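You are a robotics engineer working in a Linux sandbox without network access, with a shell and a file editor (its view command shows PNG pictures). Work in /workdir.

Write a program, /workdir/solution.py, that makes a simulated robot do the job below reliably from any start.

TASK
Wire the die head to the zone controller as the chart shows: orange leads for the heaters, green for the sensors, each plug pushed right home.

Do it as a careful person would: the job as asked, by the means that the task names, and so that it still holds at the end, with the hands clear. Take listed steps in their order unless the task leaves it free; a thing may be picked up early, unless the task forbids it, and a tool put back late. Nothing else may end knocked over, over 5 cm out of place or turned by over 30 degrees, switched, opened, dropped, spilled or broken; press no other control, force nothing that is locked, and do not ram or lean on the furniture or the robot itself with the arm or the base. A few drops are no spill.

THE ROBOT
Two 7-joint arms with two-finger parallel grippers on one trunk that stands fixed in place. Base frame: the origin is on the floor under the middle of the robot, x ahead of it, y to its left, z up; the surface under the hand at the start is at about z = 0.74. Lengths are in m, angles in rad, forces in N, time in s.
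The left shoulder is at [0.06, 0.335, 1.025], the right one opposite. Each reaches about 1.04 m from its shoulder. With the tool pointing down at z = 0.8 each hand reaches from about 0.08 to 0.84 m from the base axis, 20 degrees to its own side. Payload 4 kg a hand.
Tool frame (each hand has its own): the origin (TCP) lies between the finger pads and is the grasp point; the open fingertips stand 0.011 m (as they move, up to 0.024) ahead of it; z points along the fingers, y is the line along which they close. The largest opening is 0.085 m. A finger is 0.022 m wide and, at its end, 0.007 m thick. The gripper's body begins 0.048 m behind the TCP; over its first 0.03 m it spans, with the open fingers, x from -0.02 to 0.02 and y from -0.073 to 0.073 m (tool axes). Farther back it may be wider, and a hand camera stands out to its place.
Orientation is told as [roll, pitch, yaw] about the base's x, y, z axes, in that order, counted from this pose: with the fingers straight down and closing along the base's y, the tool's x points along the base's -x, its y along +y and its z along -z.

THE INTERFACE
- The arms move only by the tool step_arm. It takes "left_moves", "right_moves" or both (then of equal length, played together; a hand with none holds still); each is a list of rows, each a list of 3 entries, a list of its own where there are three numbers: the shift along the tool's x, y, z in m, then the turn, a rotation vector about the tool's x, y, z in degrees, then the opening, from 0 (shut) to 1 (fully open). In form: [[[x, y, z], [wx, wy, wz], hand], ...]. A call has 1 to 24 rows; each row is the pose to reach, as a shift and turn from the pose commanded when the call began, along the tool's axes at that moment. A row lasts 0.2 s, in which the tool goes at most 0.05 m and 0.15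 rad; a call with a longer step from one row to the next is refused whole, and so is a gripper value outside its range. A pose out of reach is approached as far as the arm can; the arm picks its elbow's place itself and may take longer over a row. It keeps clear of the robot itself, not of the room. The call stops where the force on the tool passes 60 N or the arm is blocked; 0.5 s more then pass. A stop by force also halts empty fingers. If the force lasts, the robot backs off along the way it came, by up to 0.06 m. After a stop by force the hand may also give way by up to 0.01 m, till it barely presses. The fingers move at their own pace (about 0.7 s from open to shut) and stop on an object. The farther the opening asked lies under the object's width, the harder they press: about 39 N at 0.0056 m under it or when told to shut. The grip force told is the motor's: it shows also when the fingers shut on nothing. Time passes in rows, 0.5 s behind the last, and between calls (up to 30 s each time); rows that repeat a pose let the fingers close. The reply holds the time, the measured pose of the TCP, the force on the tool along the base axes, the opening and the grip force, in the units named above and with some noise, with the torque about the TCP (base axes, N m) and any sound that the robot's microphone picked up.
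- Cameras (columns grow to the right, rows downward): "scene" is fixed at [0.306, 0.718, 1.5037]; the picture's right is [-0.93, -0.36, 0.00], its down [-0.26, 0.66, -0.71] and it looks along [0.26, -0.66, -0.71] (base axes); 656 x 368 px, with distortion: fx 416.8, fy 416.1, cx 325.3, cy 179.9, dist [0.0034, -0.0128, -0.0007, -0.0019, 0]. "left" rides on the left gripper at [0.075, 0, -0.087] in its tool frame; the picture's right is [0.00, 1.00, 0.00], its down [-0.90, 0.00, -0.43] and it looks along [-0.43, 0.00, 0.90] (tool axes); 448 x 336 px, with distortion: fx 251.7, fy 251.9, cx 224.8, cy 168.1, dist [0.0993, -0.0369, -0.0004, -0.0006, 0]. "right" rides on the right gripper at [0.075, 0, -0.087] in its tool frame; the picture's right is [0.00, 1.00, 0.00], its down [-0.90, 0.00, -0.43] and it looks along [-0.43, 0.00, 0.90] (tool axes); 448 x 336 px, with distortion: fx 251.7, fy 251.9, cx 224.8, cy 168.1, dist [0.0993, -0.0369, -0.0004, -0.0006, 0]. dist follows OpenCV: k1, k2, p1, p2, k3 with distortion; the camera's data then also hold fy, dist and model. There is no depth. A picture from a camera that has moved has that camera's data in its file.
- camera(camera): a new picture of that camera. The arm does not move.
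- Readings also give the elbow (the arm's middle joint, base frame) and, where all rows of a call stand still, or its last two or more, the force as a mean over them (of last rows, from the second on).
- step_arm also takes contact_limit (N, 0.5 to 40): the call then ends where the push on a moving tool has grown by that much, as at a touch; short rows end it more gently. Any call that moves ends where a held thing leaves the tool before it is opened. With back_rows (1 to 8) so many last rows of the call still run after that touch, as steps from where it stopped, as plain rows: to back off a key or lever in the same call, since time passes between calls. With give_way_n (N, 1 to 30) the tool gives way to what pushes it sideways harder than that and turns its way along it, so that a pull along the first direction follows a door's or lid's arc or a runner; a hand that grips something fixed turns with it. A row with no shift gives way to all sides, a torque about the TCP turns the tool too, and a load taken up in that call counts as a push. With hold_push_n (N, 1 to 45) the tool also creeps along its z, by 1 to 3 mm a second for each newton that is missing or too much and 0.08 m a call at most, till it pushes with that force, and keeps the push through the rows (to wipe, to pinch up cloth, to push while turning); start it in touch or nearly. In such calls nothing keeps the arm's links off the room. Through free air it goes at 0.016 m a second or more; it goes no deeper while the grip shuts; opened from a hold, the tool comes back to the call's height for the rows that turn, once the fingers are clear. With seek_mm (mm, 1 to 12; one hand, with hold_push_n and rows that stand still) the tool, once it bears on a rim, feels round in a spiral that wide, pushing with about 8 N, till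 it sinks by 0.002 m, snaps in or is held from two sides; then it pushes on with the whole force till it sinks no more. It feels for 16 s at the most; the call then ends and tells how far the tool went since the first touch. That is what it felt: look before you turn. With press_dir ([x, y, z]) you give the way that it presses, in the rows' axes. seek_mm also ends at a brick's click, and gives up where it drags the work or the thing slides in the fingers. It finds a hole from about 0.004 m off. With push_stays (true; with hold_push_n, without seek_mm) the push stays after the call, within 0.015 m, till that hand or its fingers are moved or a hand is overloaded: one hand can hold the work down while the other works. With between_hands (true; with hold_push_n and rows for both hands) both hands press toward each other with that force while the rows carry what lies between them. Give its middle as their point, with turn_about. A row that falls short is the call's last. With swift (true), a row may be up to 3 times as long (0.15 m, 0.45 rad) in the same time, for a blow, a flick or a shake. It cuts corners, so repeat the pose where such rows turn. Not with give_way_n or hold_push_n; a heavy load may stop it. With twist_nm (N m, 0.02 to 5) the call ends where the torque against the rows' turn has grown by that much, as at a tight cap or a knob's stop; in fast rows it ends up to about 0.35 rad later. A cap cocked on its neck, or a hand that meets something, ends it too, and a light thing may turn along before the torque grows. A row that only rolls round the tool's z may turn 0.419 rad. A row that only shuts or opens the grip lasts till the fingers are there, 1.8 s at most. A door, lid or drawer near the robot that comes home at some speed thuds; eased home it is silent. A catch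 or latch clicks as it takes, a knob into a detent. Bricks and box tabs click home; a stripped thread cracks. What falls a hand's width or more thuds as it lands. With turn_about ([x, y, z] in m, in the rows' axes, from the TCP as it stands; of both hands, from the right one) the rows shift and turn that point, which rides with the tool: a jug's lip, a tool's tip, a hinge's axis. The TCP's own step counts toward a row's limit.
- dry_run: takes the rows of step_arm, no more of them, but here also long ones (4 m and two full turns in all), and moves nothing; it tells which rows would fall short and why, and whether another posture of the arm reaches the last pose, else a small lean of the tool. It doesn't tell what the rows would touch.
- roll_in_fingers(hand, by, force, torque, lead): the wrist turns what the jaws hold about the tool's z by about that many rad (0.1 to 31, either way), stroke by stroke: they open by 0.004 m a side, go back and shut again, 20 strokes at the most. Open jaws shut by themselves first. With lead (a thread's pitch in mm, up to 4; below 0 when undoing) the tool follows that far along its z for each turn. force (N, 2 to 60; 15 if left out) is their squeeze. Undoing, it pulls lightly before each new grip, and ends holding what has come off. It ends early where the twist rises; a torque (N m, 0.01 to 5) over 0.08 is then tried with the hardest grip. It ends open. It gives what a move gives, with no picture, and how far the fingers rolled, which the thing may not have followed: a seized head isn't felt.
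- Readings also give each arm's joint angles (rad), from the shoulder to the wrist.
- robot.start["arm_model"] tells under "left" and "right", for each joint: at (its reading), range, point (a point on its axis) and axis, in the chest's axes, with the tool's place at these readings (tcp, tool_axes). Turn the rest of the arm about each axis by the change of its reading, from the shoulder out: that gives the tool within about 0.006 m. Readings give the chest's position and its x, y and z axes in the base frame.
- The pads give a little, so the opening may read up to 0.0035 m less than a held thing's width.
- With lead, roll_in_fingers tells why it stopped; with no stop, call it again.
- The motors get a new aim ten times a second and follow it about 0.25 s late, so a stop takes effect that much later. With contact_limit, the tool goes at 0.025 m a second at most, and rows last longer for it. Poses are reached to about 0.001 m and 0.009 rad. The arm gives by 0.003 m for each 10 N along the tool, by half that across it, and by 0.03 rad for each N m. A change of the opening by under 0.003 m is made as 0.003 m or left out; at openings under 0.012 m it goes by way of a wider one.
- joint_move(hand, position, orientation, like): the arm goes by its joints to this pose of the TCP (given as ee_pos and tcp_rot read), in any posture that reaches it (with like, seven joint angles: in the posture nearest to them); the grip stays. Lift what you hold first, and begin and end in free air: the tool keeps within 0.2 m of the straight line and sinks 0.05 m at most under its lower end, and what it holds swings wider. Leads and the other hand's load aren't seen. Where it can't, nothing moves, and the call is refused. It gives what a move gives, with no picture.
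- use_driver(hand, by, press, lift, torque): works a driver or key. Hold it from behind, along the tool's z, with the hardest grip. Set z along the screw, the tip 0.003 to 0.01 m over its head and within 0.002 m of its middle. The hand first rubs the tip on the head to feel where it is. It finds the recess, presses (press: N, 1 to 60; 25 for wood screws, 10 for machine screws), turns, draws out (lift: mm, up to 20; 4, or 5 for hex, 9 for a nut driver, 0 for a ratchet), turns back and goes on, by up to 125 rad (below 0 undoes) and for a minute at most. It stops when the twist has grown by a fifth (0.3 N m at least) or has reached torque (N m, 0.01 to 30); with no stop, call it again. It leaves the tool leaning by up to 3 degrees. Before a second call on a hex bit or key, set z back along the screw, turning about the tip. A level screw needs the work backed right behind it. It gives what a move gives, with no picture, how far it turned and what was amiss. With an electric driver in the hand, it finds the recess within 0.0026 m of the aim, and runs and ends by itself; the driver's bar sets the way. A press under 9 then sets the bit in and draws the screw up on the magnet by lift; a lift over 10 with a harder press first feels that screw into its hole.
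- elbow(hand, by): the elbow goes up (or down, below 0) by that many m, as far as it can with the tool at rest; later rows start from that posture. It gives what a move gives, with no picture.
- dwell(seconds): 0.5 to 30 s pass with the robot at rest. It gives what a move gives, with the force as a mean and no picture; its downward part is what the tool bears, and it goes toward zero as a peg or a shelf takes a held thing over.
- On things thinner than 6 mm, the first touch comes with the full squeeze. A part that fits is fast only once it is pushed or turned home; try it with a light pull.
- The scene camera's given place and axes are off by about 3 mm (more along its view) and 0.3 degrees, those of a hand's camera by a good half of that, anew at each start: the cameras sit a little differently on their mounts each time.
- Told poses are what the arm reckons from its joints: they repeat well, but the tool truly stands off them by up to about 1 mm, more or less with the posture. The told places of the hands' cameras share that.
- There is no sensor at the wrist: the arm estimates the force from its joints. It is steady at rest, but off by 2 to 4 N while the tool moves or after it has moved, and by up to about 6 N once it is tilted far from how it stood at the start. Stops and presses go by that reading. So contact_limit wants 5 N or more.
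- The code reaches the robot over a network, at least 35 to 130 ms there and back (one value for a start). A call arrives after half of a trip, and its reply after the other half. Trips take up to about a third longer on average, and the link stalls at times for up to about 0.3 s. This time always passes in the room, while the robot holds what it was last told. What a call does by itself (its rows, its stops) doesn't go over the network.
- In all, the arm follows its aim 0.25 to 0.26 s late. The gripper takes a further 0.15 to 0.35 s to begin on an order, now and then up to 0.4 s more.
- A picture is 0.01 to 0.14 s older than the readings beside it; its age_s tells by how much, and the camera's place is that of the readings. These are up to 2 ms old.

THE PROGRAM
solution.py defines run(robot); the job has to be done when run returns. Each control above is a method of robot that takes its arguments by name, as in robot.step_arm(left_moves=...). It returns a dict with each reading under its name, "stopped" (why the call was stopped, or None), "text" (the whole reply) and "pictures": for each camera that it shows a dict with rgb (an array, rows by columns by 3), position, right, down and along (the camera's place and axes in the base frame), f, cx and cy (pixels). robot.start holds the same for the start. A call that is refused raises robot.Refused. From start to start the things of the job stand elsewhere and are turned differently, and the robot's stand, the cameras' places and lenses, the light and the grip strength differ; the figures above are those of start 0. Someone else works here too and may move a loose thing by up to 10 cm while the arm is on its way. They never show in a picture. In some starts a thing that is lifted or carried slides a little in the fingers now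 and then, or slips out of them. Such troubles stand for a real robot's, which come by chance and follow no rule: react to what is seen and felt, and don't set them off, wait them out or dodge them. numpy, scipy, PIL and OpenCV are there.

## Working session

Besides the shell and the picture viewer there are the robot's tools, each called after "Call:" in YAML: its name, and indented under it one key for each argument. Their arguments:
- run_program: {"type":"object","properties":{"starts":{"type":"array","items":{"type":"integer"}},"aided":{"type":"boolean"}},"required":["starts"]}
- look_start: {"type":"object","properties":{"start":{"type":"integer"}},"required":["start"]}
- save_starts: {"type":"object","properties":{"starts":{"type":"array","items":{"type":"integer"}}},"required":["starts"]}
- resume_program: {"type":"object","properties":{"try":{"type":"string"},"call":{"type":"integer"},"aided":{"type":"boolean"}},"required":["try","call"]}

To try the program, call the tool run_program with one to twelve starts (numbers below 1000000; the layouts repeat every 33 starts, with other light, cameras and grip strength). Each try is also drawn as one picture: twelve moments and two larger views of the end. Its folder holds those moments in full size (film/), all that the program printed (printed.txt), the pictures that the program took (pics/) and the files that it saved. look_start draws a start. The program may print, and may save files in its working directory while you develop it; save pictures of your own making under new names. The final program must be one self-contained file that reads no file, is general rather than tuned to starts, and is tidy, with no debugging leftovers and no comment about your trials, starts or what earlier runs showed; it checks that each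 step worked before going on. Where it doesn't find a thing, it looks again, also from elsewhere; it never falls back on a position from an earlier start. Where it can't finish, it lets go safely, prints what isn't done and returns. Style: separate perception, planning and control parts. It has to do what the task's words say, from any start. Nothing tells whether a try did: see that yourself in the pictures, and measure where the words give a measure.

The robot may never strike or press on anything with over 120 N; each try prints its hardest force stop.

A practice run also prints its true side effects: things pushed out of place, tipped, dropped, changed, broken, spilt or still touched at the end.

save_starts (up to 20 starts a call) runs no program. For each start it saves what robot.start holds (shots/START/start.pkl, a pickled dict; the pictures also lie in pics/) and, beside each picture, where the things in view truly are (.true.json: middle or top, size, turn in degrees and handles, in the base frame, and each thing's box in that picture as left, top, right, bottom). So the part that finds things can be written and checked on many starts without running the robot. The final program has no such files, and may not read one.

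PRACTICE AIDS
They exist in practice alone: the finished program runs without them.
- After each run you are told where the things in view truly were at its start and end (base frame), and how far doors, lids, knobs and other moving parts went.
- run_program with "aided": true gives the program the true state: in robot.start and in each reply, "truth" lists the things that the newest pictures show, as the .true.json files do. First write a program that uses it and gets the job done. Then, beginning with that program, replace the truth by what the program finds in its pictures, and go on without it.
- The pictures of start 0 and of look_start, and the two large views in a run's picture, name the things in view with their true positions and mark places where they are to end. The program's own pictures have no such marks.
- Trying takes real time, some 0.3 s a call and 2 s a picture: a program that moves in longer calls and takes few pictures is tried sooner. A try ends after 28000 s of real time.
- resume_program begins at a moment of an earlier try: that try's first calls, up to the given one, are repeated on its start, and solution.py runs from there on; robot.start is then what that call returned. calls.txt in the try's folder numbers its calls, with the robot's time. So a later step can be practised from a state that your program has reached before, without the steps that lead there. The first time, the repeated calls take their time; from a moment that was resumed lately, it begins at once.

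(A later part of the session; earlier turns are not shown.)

View /workdir/v/a.png

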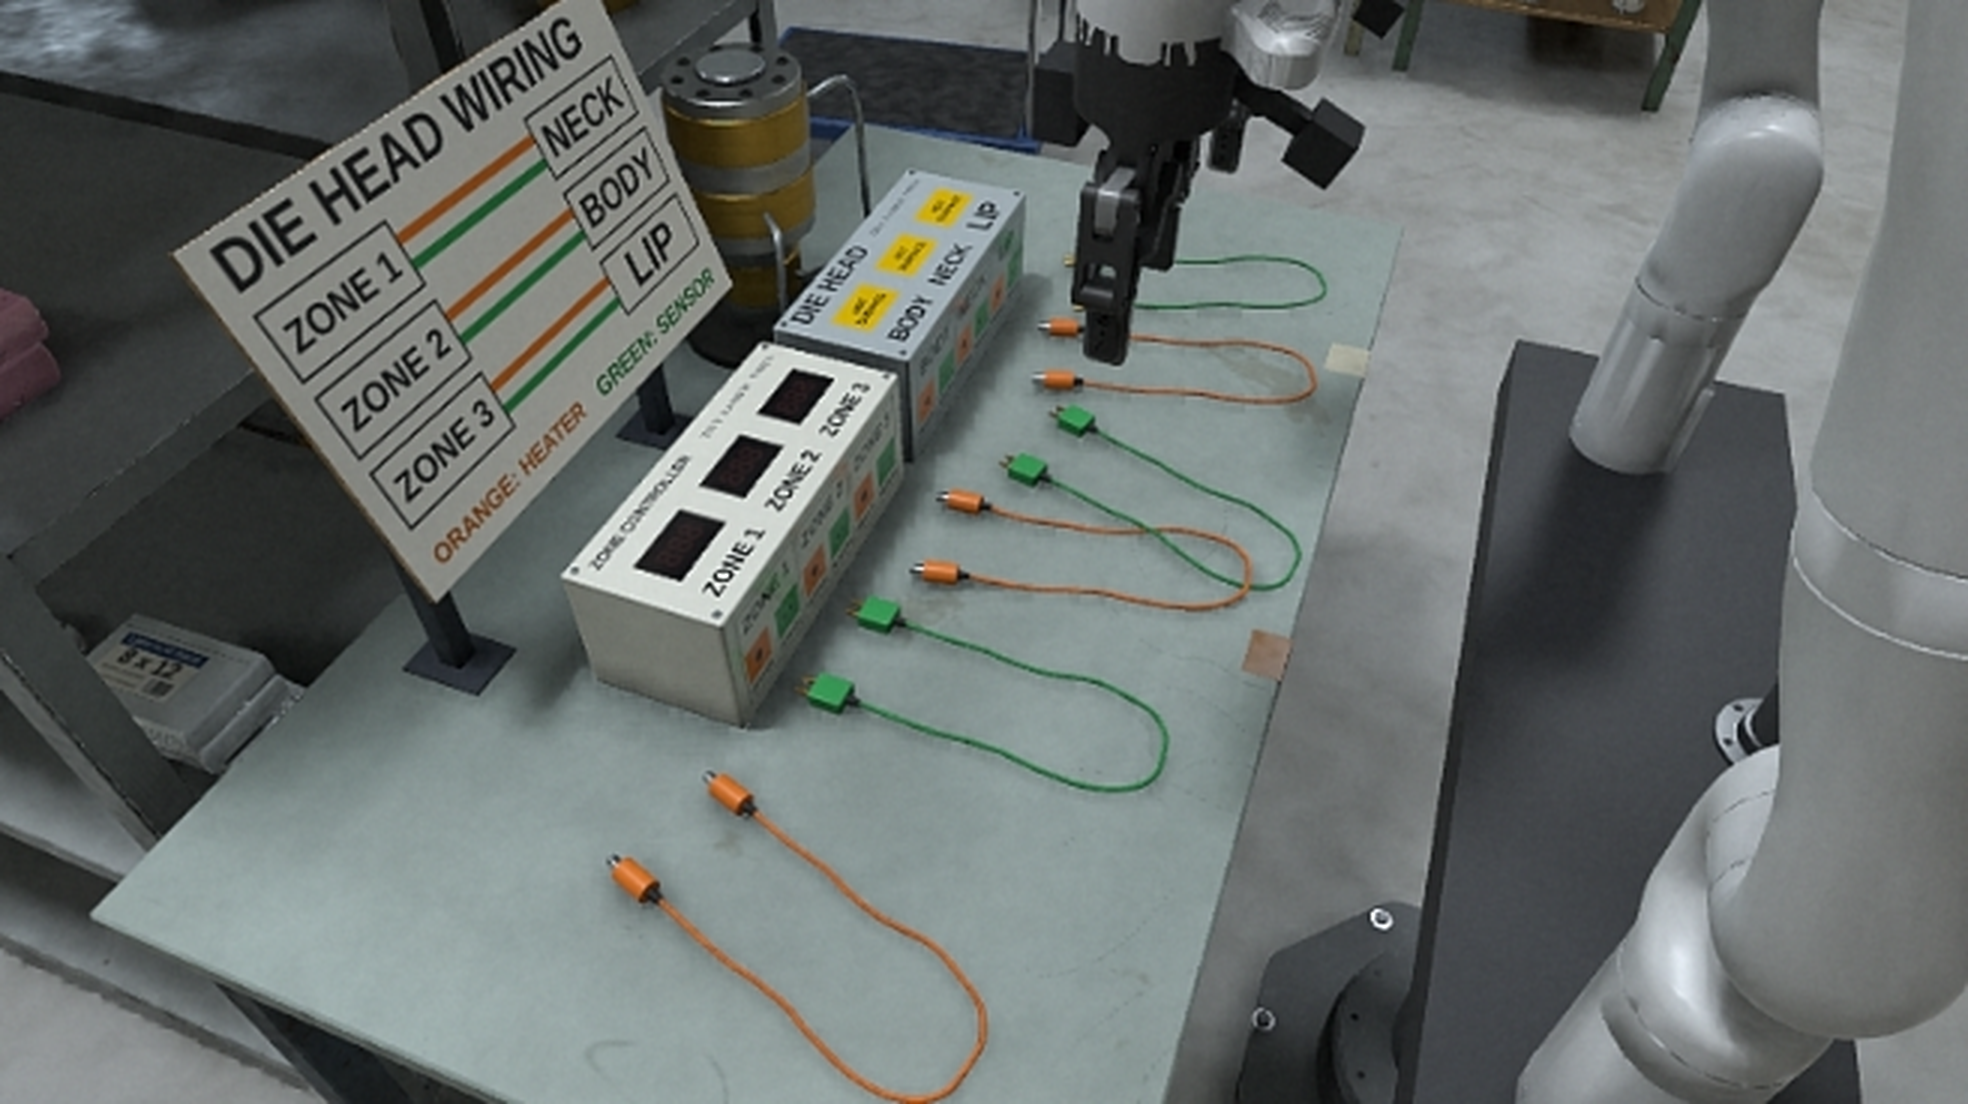

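View /workdir/v/b.png

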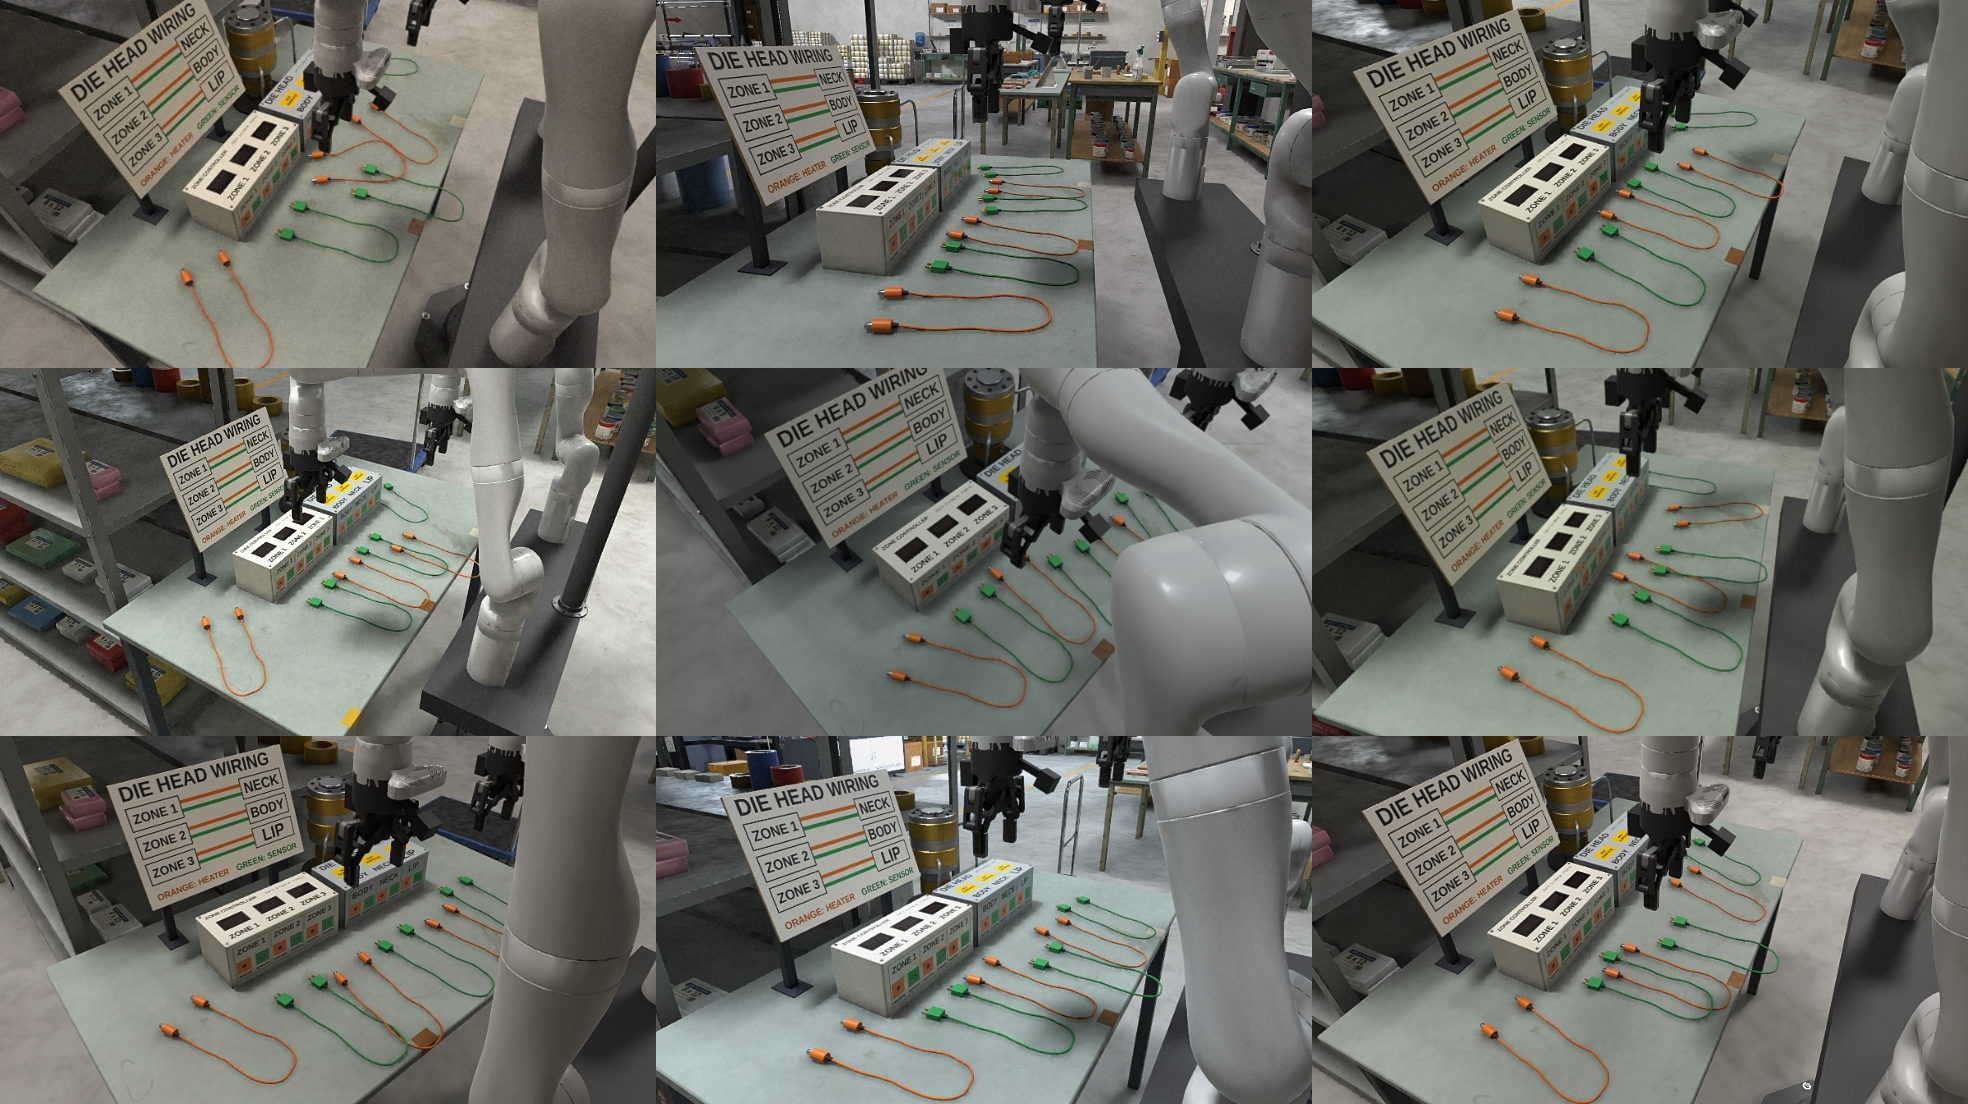

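```bash
cd /workdir; python3 -c "
from PIL import Image
ims=[Image.open(f'shots/{i}/pics/000_scene.png') for i in range(10,19)]
W=Image.new('RGB',(656*3,368*3))
for i,m in enumerate(ims): W.paste(m,((i%3)*656,(i//3)*368))
W.save('v/b.png')
ims=[Image.open(f'shots/{i}/pics/000_{c}.png') for i in range(0,6) for c in ['right','left']]
W=Image.new('RGB',(448*4,336*3))
for i,m in enumerate(ims): W.paste(m,((i%4)*448,(i//4)*336))
W.save('v/a.png')
import pickle,json,numpy as np
np.set_printoptions(precision=3,suppress=True,linewidth=200)
for i in range(20):
    s=pickle.load(open(f'shots/{i}/start.pkl','rb'))
    print(i,s['left_ee_pos'],s['left_tcp_rot'],s['right_ee_pos'],s['right_tcp_rot'],s['chest position'],s['pictures']['scene']['position'],[ (p['rgb'].shape[:2],p['f']) for p in s['pictures'].values()])
    P={}
    for c in ['scene','left','right']:
        for t in json.load(open(f'shots/{i}/pics/000_{c}.true.json'))['things']:
            if 'plug' in t['name']: P[tuple(t['centre'])]=(t['name'][0],t['yaw'],t['tilt'],t['size'])
            elif 'lead' not in t['name']: print('   other',t)
    print('   ',' '.join(f'{P[k][0]}({k[0]:.3f},{k[1]:.3f},{k[2]:.3f},{P[k][1]+90:.0f})' for k in sorted(P,key=lambda k:-k[1])))
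"
```

```text
0 [0.4264, 0.1728, 1.1315] [0.0, 0.0, 0.001] [0.4332, -0.1535, 1.0685] [0.002, 0.002, 0.0] [-0.0001, -0.0001, 1.0248] [0.306 0.718 1.504] [((368, 656), 416.8), ((336, 448), 251.7), ((336, 448), 251.7)]
    o(0.670,0.400,0.749,-18) o(0.644,0.317,0.749,-18) g(0.619,0.209,0.747,-1) g(0.618,0.123,0.747,-1) o(0.588,0.063,0.749,11) o(0.600,-0.023,0.749,4) g(0.564,-0.085,0.747,-11) g(0.545,-0.167,0.747,-17) o(0.579,-0.218,0.749,15) o(0.601,-0.301,0.749,15)
1 [0.4845, 0.2467, 1.0633] [0.004, -0.002, -0.005] [0.4461, -0.1117, 1.0801] [0.0, 0.0, 0.0] [-0.0001, 0.0, 1.0248] [0.248 0.791 1.603] [((368, 656), 447.3), ((336, 448), 251.7), ((336, 448), 251.7)]
    o(0.717,0.489,0.749,-31) o(0.672,0.415,0.749,-31) g(0.579,0.299,0.747,7) g(0.589,0.214,0.747,7) o(0.578,0.115,0.749,33) g(0.472,0.113,0.747,5) o(0.626,0.042,0.749,33) g(0.480,0.028,0.747,5) o(0.590,-0.136,0.749,-22) o(0.558,-0.216,0.749,-22)
2 [0.4879, 0.2397, 1.0437] [0.0, 0.002, 0.0] [0.4161, -0.1954, 1.1253] [0.0, -0.002, -0.002] [-0.0, -0.0, 1.0247] [0.345 0.897 1.144] [((368, 656), 434.5), ((336, 448), 251.7), ((336, 448), 251.7)]
    o(0.608,0.402,0.749,13) o(0.627,0.318,0.749,13) g(0.582,0.215,0.747,-1) g(0.580,0.129,0.747,-1) o(0.587,0.079,0.749,-7) o(0.576,-0.007,0.749,-7) g(0.545,-0.082,0.747,18) g(0.571,-0.164,0.747,18) o(0.568,-0.222,0.749,4) o(0.574,-0.308,0.749,4)
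3 [0.4075, 0.2125, 1.1083] [0.0, 0.0, 0.0] [0.5031, -0.2055, 1.0506] [0.0, 0.0, 0.0] [-0.0, 0.0001, 1.0247] [0.194 0.716 1.425] [((368, 656), 445.2), ((336, 448), 251.7), ((336, 448), 251.7)]
    o(0.633,0.387,0.749,10) o(0.647,0.301,0.749,10) g(0.593,0.192,0.747,-6) g(0.584,0.107,0.747,-6) o(0.614,0.066,0.749,1) o(0.615,-0.021,0.749,1) g(0.618,-0.069,0.747,-4) g(0.612,-0.155,0.747,-4) o(0.532,-0.199,0.749,-6) o(0.523,-0.285,0.749,-6)
4 [0.4851, 0.4154, 1.0864] [0.0, 0.0, 0.0] [0.3748, -0.0309, 1.0593] [0.0, 0.0, -0.002] [-0.0, 0.0001, 1.0247] [-0.047  1.187  1.639] [((368, 656), 503.4), ((336, 448), 251.7), ((336, 448), 251.7)]
    o(0.710,0.567,0.749,-33) o(0.662,0.495,0.749,-34) g(0.520,0.351,0.747,5) g(0.528,0.266,0.747,5) o(0.523,0.220,0.749,-1) o(0.521,0.133,0.749,-1) g(0.529,0.076,0.747,1) o(0.445,0.012,0.749,-2) g(0.531,-0.010,0.747,1) o(0.442,-0.071,0.749,-2)
5 [0.4478, 0.1061, 1.0887] [-0.002, -0.002, -0.002] [0.3954, -0.2349, 1.1055] [0.003, -0.001, -0.001] [-0.0001, 0.0, 1.0248] [0.213 0.476 1.626] [((368, 656), 451.8), ((336, 448), 251.7), ((336, 448), 251.7)]
    o(0.579,0.334,0.749,28) o(0.620,0.257,0.749,28) g(0.586,0.147,0.747,3) g(0.591,0.061,0.747,3) o(0.608,0.014,0.749,-5) o(0.600,-0.072,0.749,-5) g(0.532,-0.112,0.747,-13) g(0.513,-0.196,0.747,-13) o(0.514,-0.249,0.749,-7) o(0.495,-0.327,0.749,-4)
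6 [0.4257, 0.1731, 1.1136] [0.0, 0.0, 0.0] [0.4977, -0.2185, 1.0555] [0.0, 0.0, 0.0] [0.0002, 0.0, 1.0247] [0.236 0.804 1.417] [((368, 656), 443.9), ((336, 448), 251.7), ((336, 448), 251.7)]
    o(0.616,0.381,0.749,-13) o(0.597,0.296,0.749,-13) g(0.467,0.190,0.747,-16) g(0.443,0.108,0.747,-16) o(0.515,0.059,0.749,-10) g(0.430,0.008,0.747,5) o(0.503,-0.026,0.749,-5) g(0.440,-0.078,0.747,8) o(0.424,-0.204,0.749,29) o(0.467,-0.279,0.749,29)
7 [0.3995, 0.2277, 1.1126] [0.0, 0.002, 0.002] [0.437, -0.1441, 1.0631] [0.0, 0.0, -0.004] [0.0, -0.0001, 1.0248] [-0.018  0.674  1.476] [((368, 656), 478.4), ((336, 448), 251.7), ((336, 448), 251.7)]
    o(0.642,0.513,0.749,20) o(0.671,0.432,0.749,20) g(0.564,0.296,0.747,12) g(0.560,0.208,0.747,8) o(0.536,0.166,0.749,-8) o(0.551,0.080,0.749,-5) g(0.552,0.012,0.747,7) g(0.562,-0.073,0.747,7) o(0.533,-0.141,0.749,9) o(0.547,-0.226,0.749,9)
8 [0.4466, 0.1086, 1.0786] [0.0, 0.0, 0.0] [0.382, -0.2576, 1.1324] [0.004, 0.0, -0.004] [-0.0002, 0.0001, 1.0249] [0.098 0.736 1.279] [((368, 656), 470.1), ((336, 448), 251.7), ((336, 448), 251.7)]
    o(0.639,0.348,0.749,8) o(0.651,0.263,0.749,8) g(0.545,0.158,0.747,9) g(0.549,0.071,0.747,4) o(0.542,0.025,0.749,6) o(0.548,-0.060,0.749,-6) g(0.452,-0.107,0.747,1) g(0.452,-0.193,0.747,0) o(0.513,-0.253,0.749,-15) o(0.490,-0.337,0.749,-15)
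9 [0.477, 0.2602, 1.0641] [0.0, 0.0, 0.001] [0.4348, -0.1512, 1.1196] [0.0, -0.002, -0.002] [-0.0001, 0.0, 1.0246] [0.266 0.768 1.46 ] [((368, 656), 440.8), ((336, 448), 251.7), ((336, 448), 251.7)]
    o(0.752,0.443,0.749,-12) o(0.734,0.358,0.749,-12) g(0.634,0.248,0.747,6) o(0.613,0.205,0.749,2) g(0.644,0.162,0.747,6) o(0.615,0.119,0.749,2) g(0.543,0.063,0.747,3) g(0.548,-0.023,0.747,3) o(0.622,-0.169,0.749,-17) o(0.597,-0.252,0.749,-17)
10 [0.4318, 0.1573, 1.1132] [0.0, 0.0, -0.002] [0.3548, -0.1227, 1.1475] [0.0, 0.0, 0.0] [0.0, 0.0002, 1.0248] [0.21  0.575 1.579] [((368, 656), 448.5), ((336, 448), 251.7), ((336, 448), 251.7)]
    o(0.604,0.360,0.749,31) o(0.635,0.279,0.749,25) g(0.660,0.199,0.747,7) g(0.672,0.114,0.747,6) o(0.605,0.051,0.749,0) o(0.606,-0.035,0.749,0) g(0.644,-0.086,0.747,-30) g(0.600,-0.160,0.747,-30) o(0.650,-0.265,0.749,14) g(0.502,-0.353,0.747,20)
11 [0.4853, 0.2451, 1.0544] [0.0, -0.002, 0.0] [0.4423, -0.1252, 1.0772] [0.0, 0.0, 0.0] [-0.0, -0.0001, 1.0247] [0.219 0.83  1.183] [((368, 656), 446.5), ((336, 448), 251.7), ((336, 448), 251.7)]
    o(0.622,0.321,0.749,-8) g(0.532,0.255,0.747,30) o(0.610,0.234,0.749,-8) g(0.564,0.174,0.747,20) o(0.541,0.112,0.749,7) o(0.552,0.024,0.749,7) g(0.595,-0.021,0.747,11) g(0.611,-0.106,0.747,11) o(0.529,-0.153,0.749,28) o(0.567,-0.230,0.749,27)
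12 [0.4306, 0.162, 1.1203] [0.002, 0.0, -0.002] [0.4359, -0.1467, 1.118] [0.0, 0.0, 0.0] [-0.0001, -0.0001, 1.0249] [0.009 0.712 1.164] [((368, 656), 438.8), ((336, 448), 251.7), ((336, 448), 251.7)]
    o(0.613,0.362,0.749,-20) o(0.583,0.281,0.749,-20) g(0.613,0.202,0.747,6) g(0.623,0.116,0.747,6) o(0.551,0.069,0.749,20) o(0.582,-0.012,0.749,20) g(0.577,-0.084,0.747,3) g(0.581,-0.170,0.747,3) o(0.500,-0.199,0.749,20) o(0.529,-0.280,0.749,20)
13 [0.3793, 0.2596, 1.1228] [0.002, 0.002, 0.0] [0.4431, -0.1221, 1.1287] [0.002, -0.002, 0.0] [0.0, -0.0, 1.0248] [0.375 0.803 1.57 ] [((368, 656), 452.5), ((336, 448), 251.7), ((336, 448), 251.7)]
    o(0.702,0.479,0.749,18) o(0.729,0.396,0.749,18) g(0.552,0.301,0.747,19) g(0.580,0.219,0.747,19) o(0.579,0.162,0.749,15) o(0.606,0.085,0.749,17) g(0.608,0.027,0.747,-32) g(0.574,-0.053,0.747,-21) o(0.598,-0.132,0.749,2) o(0.601,-0.219,0.749,2)
14 [0.478, 0.2604, 1.0733] [0.002, -0.002, 0.002] [0.4342, -0.1505, 1.0941] [0.0, 0.0, 0.0] [0.0, -0.0, 1.0249] [0.183 0.848 1.119] [((368, 656), 468.0), ((336, 448), 251.7), ((336, 448), 251.7)]
    o(0.683,0.432,0.749,16) o(0.707,0.348,0.749,16) g(0.638,0.260,0.747,10) g(0.642,0.174,0.747,7) o(0.591,0.124,0.749,-3) o(0.620,0.043,0.749,-5) g(0.576,-0.012,0.747,14) g(0.595,-0.096,0.747,14) o(0.658,-0.172,0.749,9) o(0.672,-0.258,0.749,9)
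15 [0.4243, 0.1769, 1.1484] [0.0, 0.0, 0.0] [0.4393, -0.1371, 1.0546] [0.001, -0.002, -0.002] [-0.0, -0.0, 1.0248] [0.08  0.678 1.399] [((368, 656), 437.8), ((336, 448), 251.7), ((336, 448), 251.7)]
    o(0.531,0.400,0.749,23) o(0.560,0.316,0.749,21) g(0.540,0.257,0.747,4) g(0.559,0.174,0.747,5) o(0.584,0.108,0.749,-5) o(0.570,0.023,0.749,-11) g(0.523,-0.025,0.747,-15) g(0.503,-0.108,0.747,-22) o(0.609,-0.160,0.749,-1) o(0.608,-0.246,0.749,-1)
16 [0.4693, 0.2742, 1.087] [-0.002, 0.002, 0.0] [0.4349, -0.1491, 1.1308] [0.0, 0.0, -0.001] [-0.0, -0.0001, 1.0248] [0.136 0.778 1.405] [((368, 656), 447.3), ((336, 448), 251.7), ((336, 448), 251.7)]
    o(0.604,0.484,0.749,13) o(0.624,0.399,0.749,13) g(0.621,0.294,0.747,-7) g(0.611,0.209,0.747,-7) o(0.587,0.152,0.749,11) g(0.508,0.133,0.747,-4) o(0.604,0.066,0.749,11) g(0.502,0.047,0.747,-4) o(0.577,-0.095,0.749,-8) o(0.564,-0.180,0.749,-8)
17 [0.4876, 0.24, 1.0664] [0.0, 0.0, 0.0] [0.4818, -0.25, 1.0747] [0.0, -0.001, 0.0] [0.0002, -0.0001, 1.0247] [0.211 0.787 1.158] [((368, 656), 424.6), ((336, 448), 251.7), ((336, 448), 251.7)]
    o(0.622,0.346,0.749,-9) o(0.609,0.260,0.749,-9) g(0.666,0.209,0.747,-5) g(0.659,0.123,0.747,-5) o(0.656,0.074,0.749,-9) o(0.643,-0.011,0.749,-9) g(0.622,-0.074,0.747,-9) g(0.609,-0.159,0.747,-9) o(0.660,-0.257,0.749,7) o(0.671,-0.343,0.749,7)
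18 [0.4421, 0.3167, 1.1222] [-0.002, 0.0, 0.002] [0.4411, -0.1279, 1.1364] [0.0, -0.002, 0.0] [-0.0001, -0.0001, 1.0247] [0.158 0.789 1.424] [((368, 656), 438.9), ((336, 448), 251.7), ((336, 448), 251.7)]
    o(0.708,0.511,0.749,-4) o(0.701,0.425,0.749,-4) g(0.630,0.301,0.747,-25) g(0.594,0.223,0.747,-25) o(0.664,0.176,0.749,-7) o(0.652,0.091,0.749,-7) g(0.610,0.036,0.747,-7) g(0.600,-0.049,0.747,-7) o(0.607,-0.131,0.749,-2) o(0.587,-0.222,0.749,-9)
19 [0.4295, 0.1647, 1.1375] [0.0, 0.0, 0.0] [0.4315, -0.1583, 1.1136] [0.0, 0.0, 0.0] [-0.0001, -0.0, 1.0248] [0.064 0.778 1.207] [((368, 656), 433.0), ((336, 448), 251.7), ((336, 448), 251.7)]
    o(0.671,0.406,0.749,-28) o(0.630,0.329,0.749,-28) g(0.585,0.213,0.747,3) g(0.590,0.127,0.747,3) g(0.522,0.024,0.747,-5) o(0.616,0.018,0.749,1) g(0.514,-0.061,0.747,-6) o(0.617,-0.068,0.749,1) o(0.563,-0.236,0.749,27) o(0.600,-0.314,0.749,23)
```

View /workdir/v/a.png

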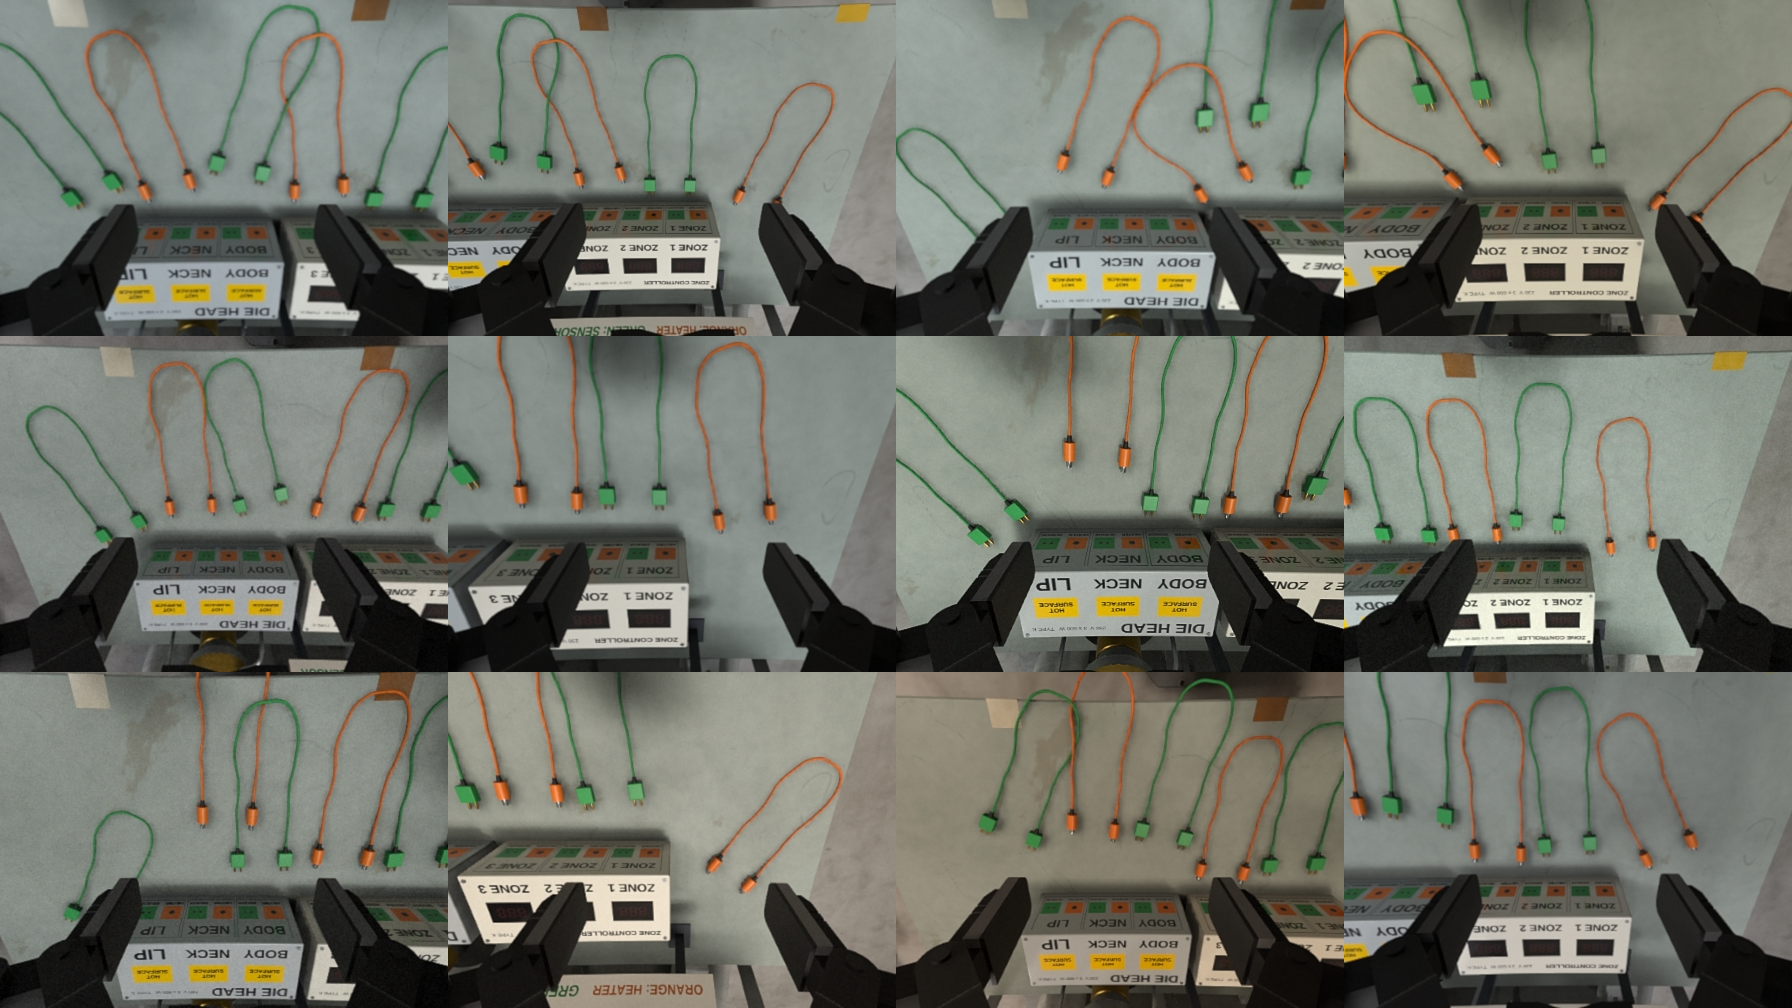

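View /workdir/v/b.png

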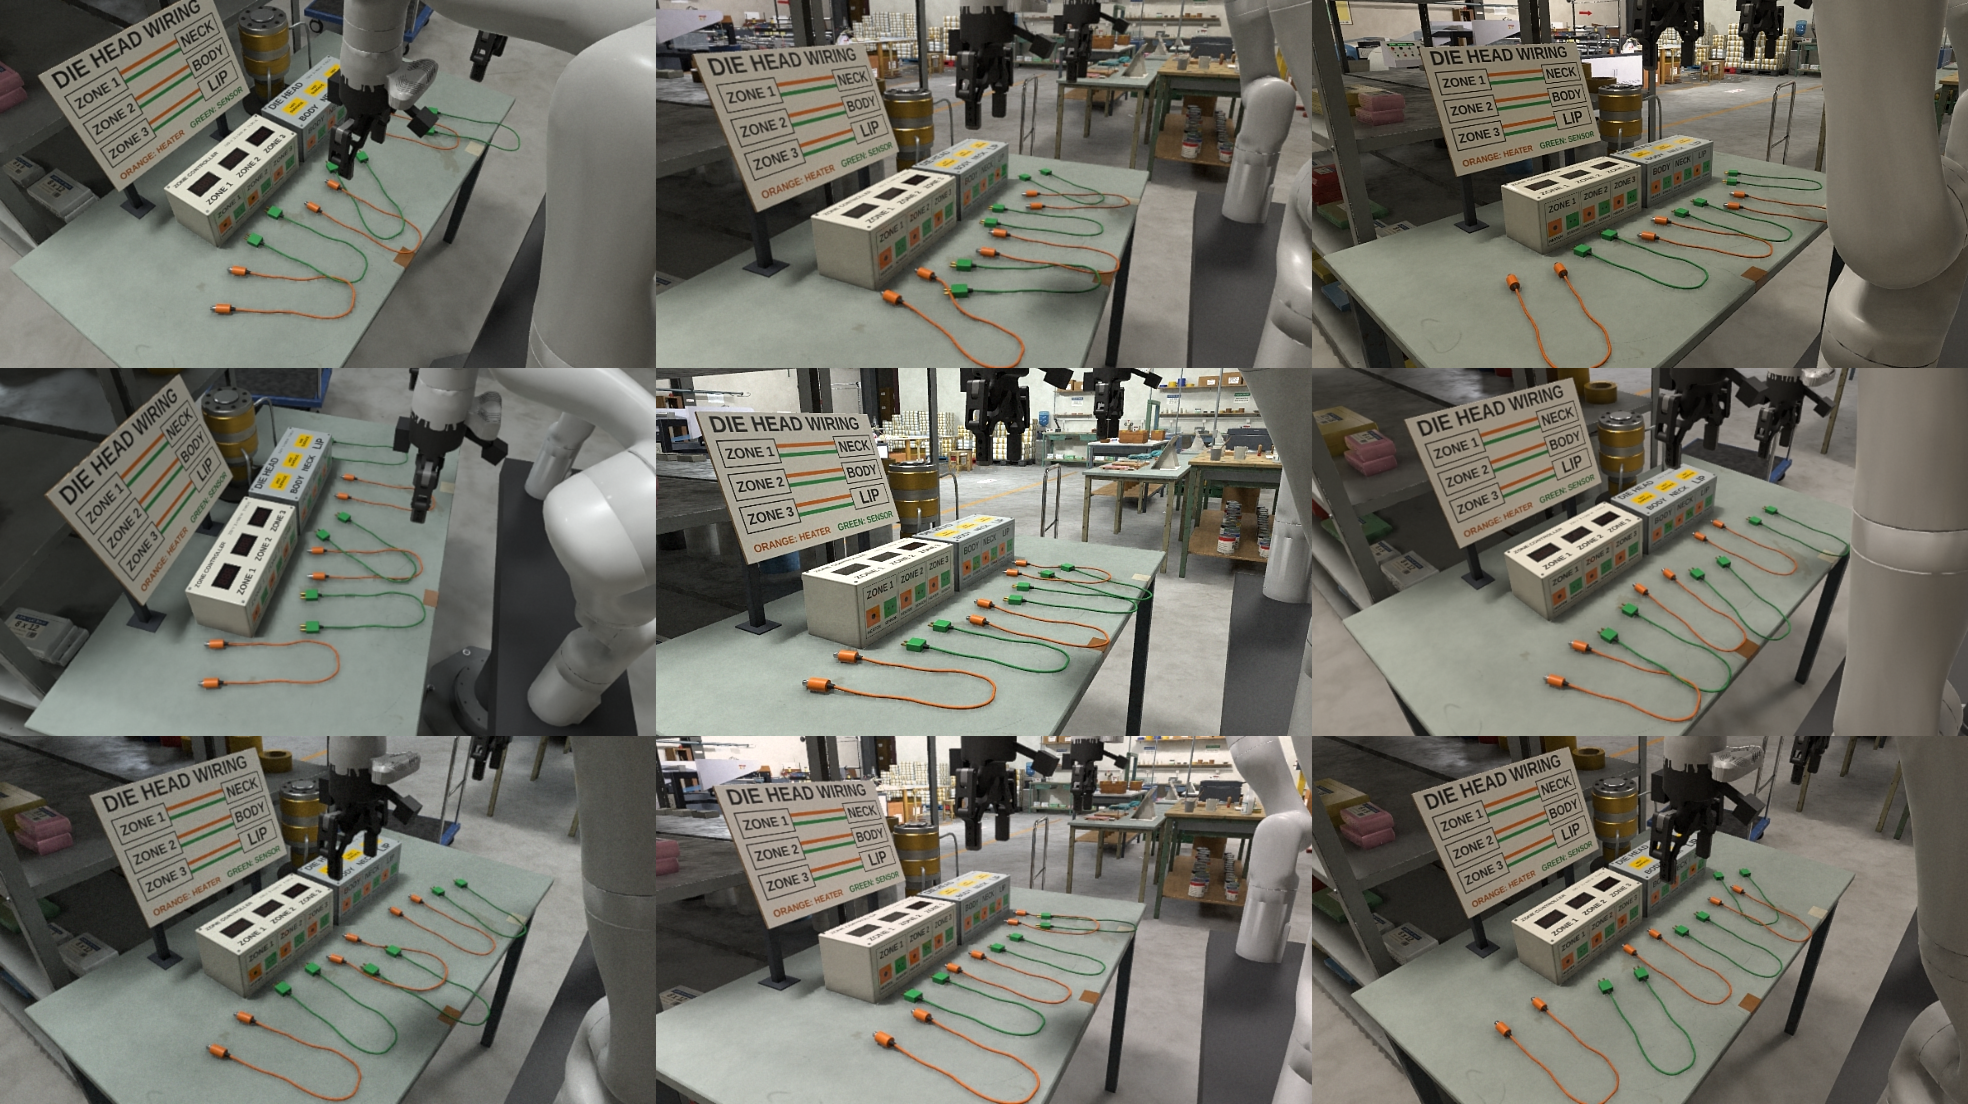

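```bash
mkdir -p /workdir/dev; cd /workdir; cat > dev/base0.py <<'EOF'
import numpy as np, pickle, time, os
from scipy.spatial.transform import Rotation as Rot
np.set_printoptions(precision=4,suppress=True,linewidth=200)
R0=np.diag([-1.,1,-1])
def ori(yaw=0,lean=0,roll=0):
    return Rot.from_euler('xyz',[roll,-lean,yaw],degrees=True).as_matrix()@R0
class Bot:
    def __init__(s,robot):
        s.r=robot; s.last=robot.start; s.open={'left':1.0,'right':1.0}; s.log=[]
    def pose(s,h):
        return np.array(s.last[h+'_ee_pos']),Rot.from_euler('xyz',s.last[h+'_tcp_rot']).as_matrix()@R0
    def rows(s,h,p,R,o,n=None,step=0.04):
        p0,Rr=s.pose(h)
        d=Rr.T@(np.array(p)-p0); w=Rot.from_matrix(Rr.T@R).as_rotvec()
        if n is None: n=int(max(1,np.ceil(np.linalg.norm(d)/step),np.ceil(np.linalg.norm(w)/0.13)))
        return [[(d*k/n).tolist(),np.degrees(w*k/n).tolist(),o] for k in range(1,n+1)]
    def go(s,h,p,R,o=None,step=0.04,**kw):
        if o is not None: s.open[h]=o
        rows=s.rows(h,p,R,s.open[h],step=step)
        while len(rows)>24:
            s.last=s.r.step_arm(**{h+'_moves':rows[:24]},**kw)
            rows=s.rows(h,p,R,s.open[h],step=step)
        s.last=s.r.step_arm(**{h+'_moves':rows},**kw)
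        p1,R1=s.pose(h)
        print('go',h,'t',s.last['t'],'err',p1-p,np.degrees(Rot.from_matrix(R1@R.T).as_rotvec()),'F',s.last[h+'_force'],'w',s.last[h+'_width'],s.last['stopped'],list(s.last.get('pictures',{})))
        return s.last
    def pic(s,c):
        r=s.r.camera(camera=c)
        s.log.append((c,r))
        return r
EOF
cat dev/base0.py - > solution.py <<'EOF'
def run(robot):
    b=Bot(robot)
    print(os.getcwd(), [a for a in dir(robot) if not a.startswith('_')])
    r=b.go('left',[0.55,0.13,0.90],ori(0,35))
    print(r['text'])
    r=b.pic('left'); print(r['text'], r.keys())
    b.go('left',[0.60,0.19,0.83],ori(0,30)); b.pic('left')
    b.go('left',[0.645,0.165,0.80],ori(0,25)); b.pic('left')
    b.go('left',[0.62,0.209,0.785],ori(0,0)); b.pic('left')
    b.go('left',[0.62,0.209,0.85],ori(0,0)); b.pic('left')
    b.go('left',[0.644,0.317,0.85],ori(-18,0));
    b.go('left',[0.644,0.317,0.785],ori(-18,0)); b.pic('left')
    b.go('left',[0.55,0.25,1.05],ori(0,55)); b.pic('left')
    b.go('right',[0.55,-0.15,0.90],ori(0,35)); b.pic('right')
    b.go('right',[0.62,-0.15,0.82],ori(0,30)); b.pic('right')
    b.pic('scene')
    pickle.dump(b.log,open('log.pkl','wb'))
EOF
```

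```text
(no output)
```

Call:
run_program:
  starts: [0]
  aided: true

```text
start 0: the program ran to its end; ended at 21 s after 20 calls; force stops 0; side effects: none; picture: runs/002_start0/film.png
truly, at the start (base frame, m): orange heater lead middle [0.517, 0.403, 0.743]; orange heater plug middle [0.67, 0.4, 0.749], turned -108.0 degrees; orange heater plug middle [0.644, 0.317, 0.749], turned -108.0 degrees; green sensor lead middle [0.471, 0.169, 0.743]; green sensor plug middle [0.619, 0.209, 0.747], turned -91.0 degrees; green sensor plug middle [0.618, 0.123, 0.747], turned -91.0 degrees; orange heater lead middle [0.45, -0.009, 0.743]; orange heater plug middle [0.588, 0.063, 0.749], turned -79.0 degrees; orange heater plug middle [0.6, -0.023, 0.749], turned -86.0 degrees; green sensor lead middle [0.413, -0.084, 0.743]; green sensor plug middle [0.564, -0.085, 0.747], turned -101.0 degrees; green sensor plug middle [0.545, -0.167, 0.747], turned -107.0 degrees; orange heater lead middle [0.448, -0.298, 0.743]; orange heater plug middle [0.579, -0.218, 0.749], turned -75.0 degrees; orange heater plug middle [0.601, -0.301, 0.749], turned -75.0 degrees; green sensor lead middle [0.464, -0.455, 0.743]
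truly, at the end (base frame, m): orange heater lead middle [0.517, 0.403, 0.743]; orange heater plug middle [0.67, 0.4, 0.749], turned -108.0 degrees; orange heater plug middle [0.644, 0.317, 0.749], turned -108.0 degrees; green sensor lead middle [0.471, 0.169, 0.743]; green sensor plug middle [0.619, 0.209, 0.747], turned -91.0 degrees; green sensor plug middle [0.618, 0.123, 0.747], turned -91.0 degrees; orange heater lead middle [0.45, -0.009, 0.743]; orange heater plug middle [0.588, 0.063, 0.749], turned -79.0 degrees; orange heater plug middle [0.6, -0.023, 0.749], turned -86.0 degrees; green sensor lead middle [0.413, -0.084, 0.743]; green sensor plug middle [0.564, -0.085, 0.747], turned -101.0 degrees; green sensor plug middle [0.545, -0.167, 0.747], turned -107.0 degrees; orange heater lead middle [0.448, -0.298, 0.743]; orange heater plug middle [0.579, -0.218, 0.749], turned -75.0 degrees; green sensor lead middle [0.464, -0.455, 0.743]
/workdir/runs/002_start0 ['Refused', 'start']
go left t 2.3 err [-0.0001 -0.0001  0.0001] [-0.094   0.1642 -0.0656] F [0.7, -1.3, 3.7] w 0.0852 None []
t: 2.3
left_ee_pos: [0.5499, 0.1299, 0.9001]
left_tcp_rot: [-0.002, -0.608, 0.0]
left_force: [0.7, -1.3, 3.7]
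left_wrist_torque: [-0.01, 0.59, 0.11]
left_width: 0.0852
left_finger_force: 0.0
left_joint angles: [0.782, 0.45, 0.29, 2.054, 0.97, 0.216, 1.679]
left_elbow: [0.1951, 0.2039, 1.403]
right_ee_pos: [0.4332, -0.1534, 1.0683]
right_tcp_rot: [0.0, 0.003, 0.0]
right_force: [-0.6, -0.3, -0.1]
right_wrist_torque: [-0.01, 0.0, 0.0]
right_width: 0.0852
right_finger_force: 0.1
right_joint angles: [-0.079, 0.33, -0.723, 1.477, 0.216, 1.421, 2.491]
right_elbow: [0.1912, -0.347, 1.4241]
left joints allow a turn about the tool's z of: [1.571, -6.283]
chest position: [-0.0001, -0.0001, 1.0248]
chest axes: [[1.0, 0.0, 0.0], [0.0, 1.0, 0.0], [0.0, 0.0, 1.0]]
taken dict_keys(['stopped', 'text', 'taken', 'truth', 'pictures'])
go left t 4.4 err [ 0.0003 -0.0009  0.0012] [ 0.0985 -0.4815 -0.0569] F [2.6, -1.5, 1.0] w 0.0852 None []
go left t 6.2 err [ 0.0003  0.0016 -0.0006] [-0.1045  0.42    0.0665] F [2.2, -2.4, 3.5] w 0.0852 None []
go left t 7.8 err [ 0.0002 -0.0002 -0.0002] [-0.1149 -0.1717 -0.2294] F [0.7, 0.5, 3.0] w 0.0852 None []
go left t 9.7 err [-0.0005 -0.0002 -0.0007] [0.     0.     0.3438] F [0.6, 1.0, 2.0] w 0.0852 None []
go left t 11.3 err [ 0.0001 -0.0001  0.0006] [0.2534 0.0382 0.0089] F [0.0, 0.9, 2.3] w 0.0852 None []
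go left t 13.0 err [-0.0001  0.0003  0.0006] [-0.0736  0.1444  0.0092] F [-0.8, -1.5, 3.6] w 0.0852 None []
go left t 16.8 err [-0.0008 -0.0002  0.0003] [-0.0655 -0.1186  0.0207] F [0.7, -2.0, 2.3] w 0.0852 None []
go right t 19.2 err [ 0.0003  0.0007 -0.0002] [-0.0939 -0.0078  0.0489] F [-1.2, 2.0, -2.2] w 0.0852 None []
go right t 20.5 err [ 0.     -0.0003 -0.0006] [ 0.1987  0.0913 -0.0575] F [-0.7, 1.2, -0.4] w 0.0852 None []
```

```bash
cd /workdir; ls runs/002_start0 runs/002_start0/pics; cat runs/002_start0/calls.txt | cut -c1-200| head -30; cat > dev/sheet.py <<'EOF'
import sys
from PIL import Image
def sheet(files,out,cols=2,scale=2):
    ims=[Image.open(f).convert('RGB') if isinstance(f,str) else Image.fromarray(f) for f in files]
    ims=[m.resize((int(m.width*scale),int(m.height*scale)),Image.BICUBIC) for m in ims]
    w=max(m.width for m in ims);h=max(m.height for m in ims)
    W=Image.new('RGB',(w*cols,h*((len(ims)+cols-1)//cols)))
    for i,m in enumerate(ims): W.paste(m,((i%cols)*w,(i//cols)*h))
    W.save(out)
if __name__=='__main__':
    sheet(sys.argv[4:],sys.argv[1],int(sys.argv[2]),float(sys.argv[3]))
EOF
F=($(ls runs/002_start0/pics/*.png)); echo ${F[@]}
```

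```text
runs/002_start0:
calls.txt
film
film.png
log.pkl
pics
printed.txt
solution.py

runs/002_start0/pics:
000_left.json
000_left.png
000_right.json
000_right.png
000_scene.json
000_scene.png
002_left.json
002_left.png
004_left.json
004_left.png
007_left.json
007_left.png
009_left.json
009_left.png
011_left.json
011_left.png
015_left.json
015_left.png
018_left.json
018_left.png
020_right.json
020_right.png
022_right.json
022_right.png
023_scene.json
023_scene.png
1 2.3 s step_arm
2 2.4 s camera
3 4.4 s step_arm
4 4.5 s camera
5 6.2 s step_arm
6 6.4 s camera
7 7.8 s step_arm
8 7.9 s camera
9 9.7 s step_arm
10 9.8 s camera
11 11.3 s step_arm
12 13.0 s step_arm
13 13.2 s camera
14 16.8 s step_arm
15 16.9 s camera
16 19.2 s step_arm
17 19.3 s camera
18 20.5 s step_arm
19 20.6 s camera
20 20.8 s camera
runs/002_start0/pics/000_left.png runs/002_start0/pics/000_right.png runs/002_start0/pics/000_scene.png runs/002_start0/pics/002_left.png runs/002_start0/pics/004_left.png runs/002_start0/pics/007_left.png runs/002_start0/pics/009_left.png runs/002_start0/pics/011_left.png runs/002_start0/pics/015_left.png runs/002_start0/pics/018_left.png runs/002_start0/pics/020_right.png runs/002_start0/pics/022_right.png runs/002_start0/pics/023_scene.png
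```

```bash
cd /workdir; P=runs/002_start0/pics; python3 dev/sheet.py v/a.png 2 2 $P/002_left.png $P/004_left.png $P/007_left.png $P/009_left.png;  python3 dev/sheet.py v/b.png 2 2 $P/015_left.png $P/018_left.png $P/020_right.png $P/022_right.png
```

```text
(no output)
```

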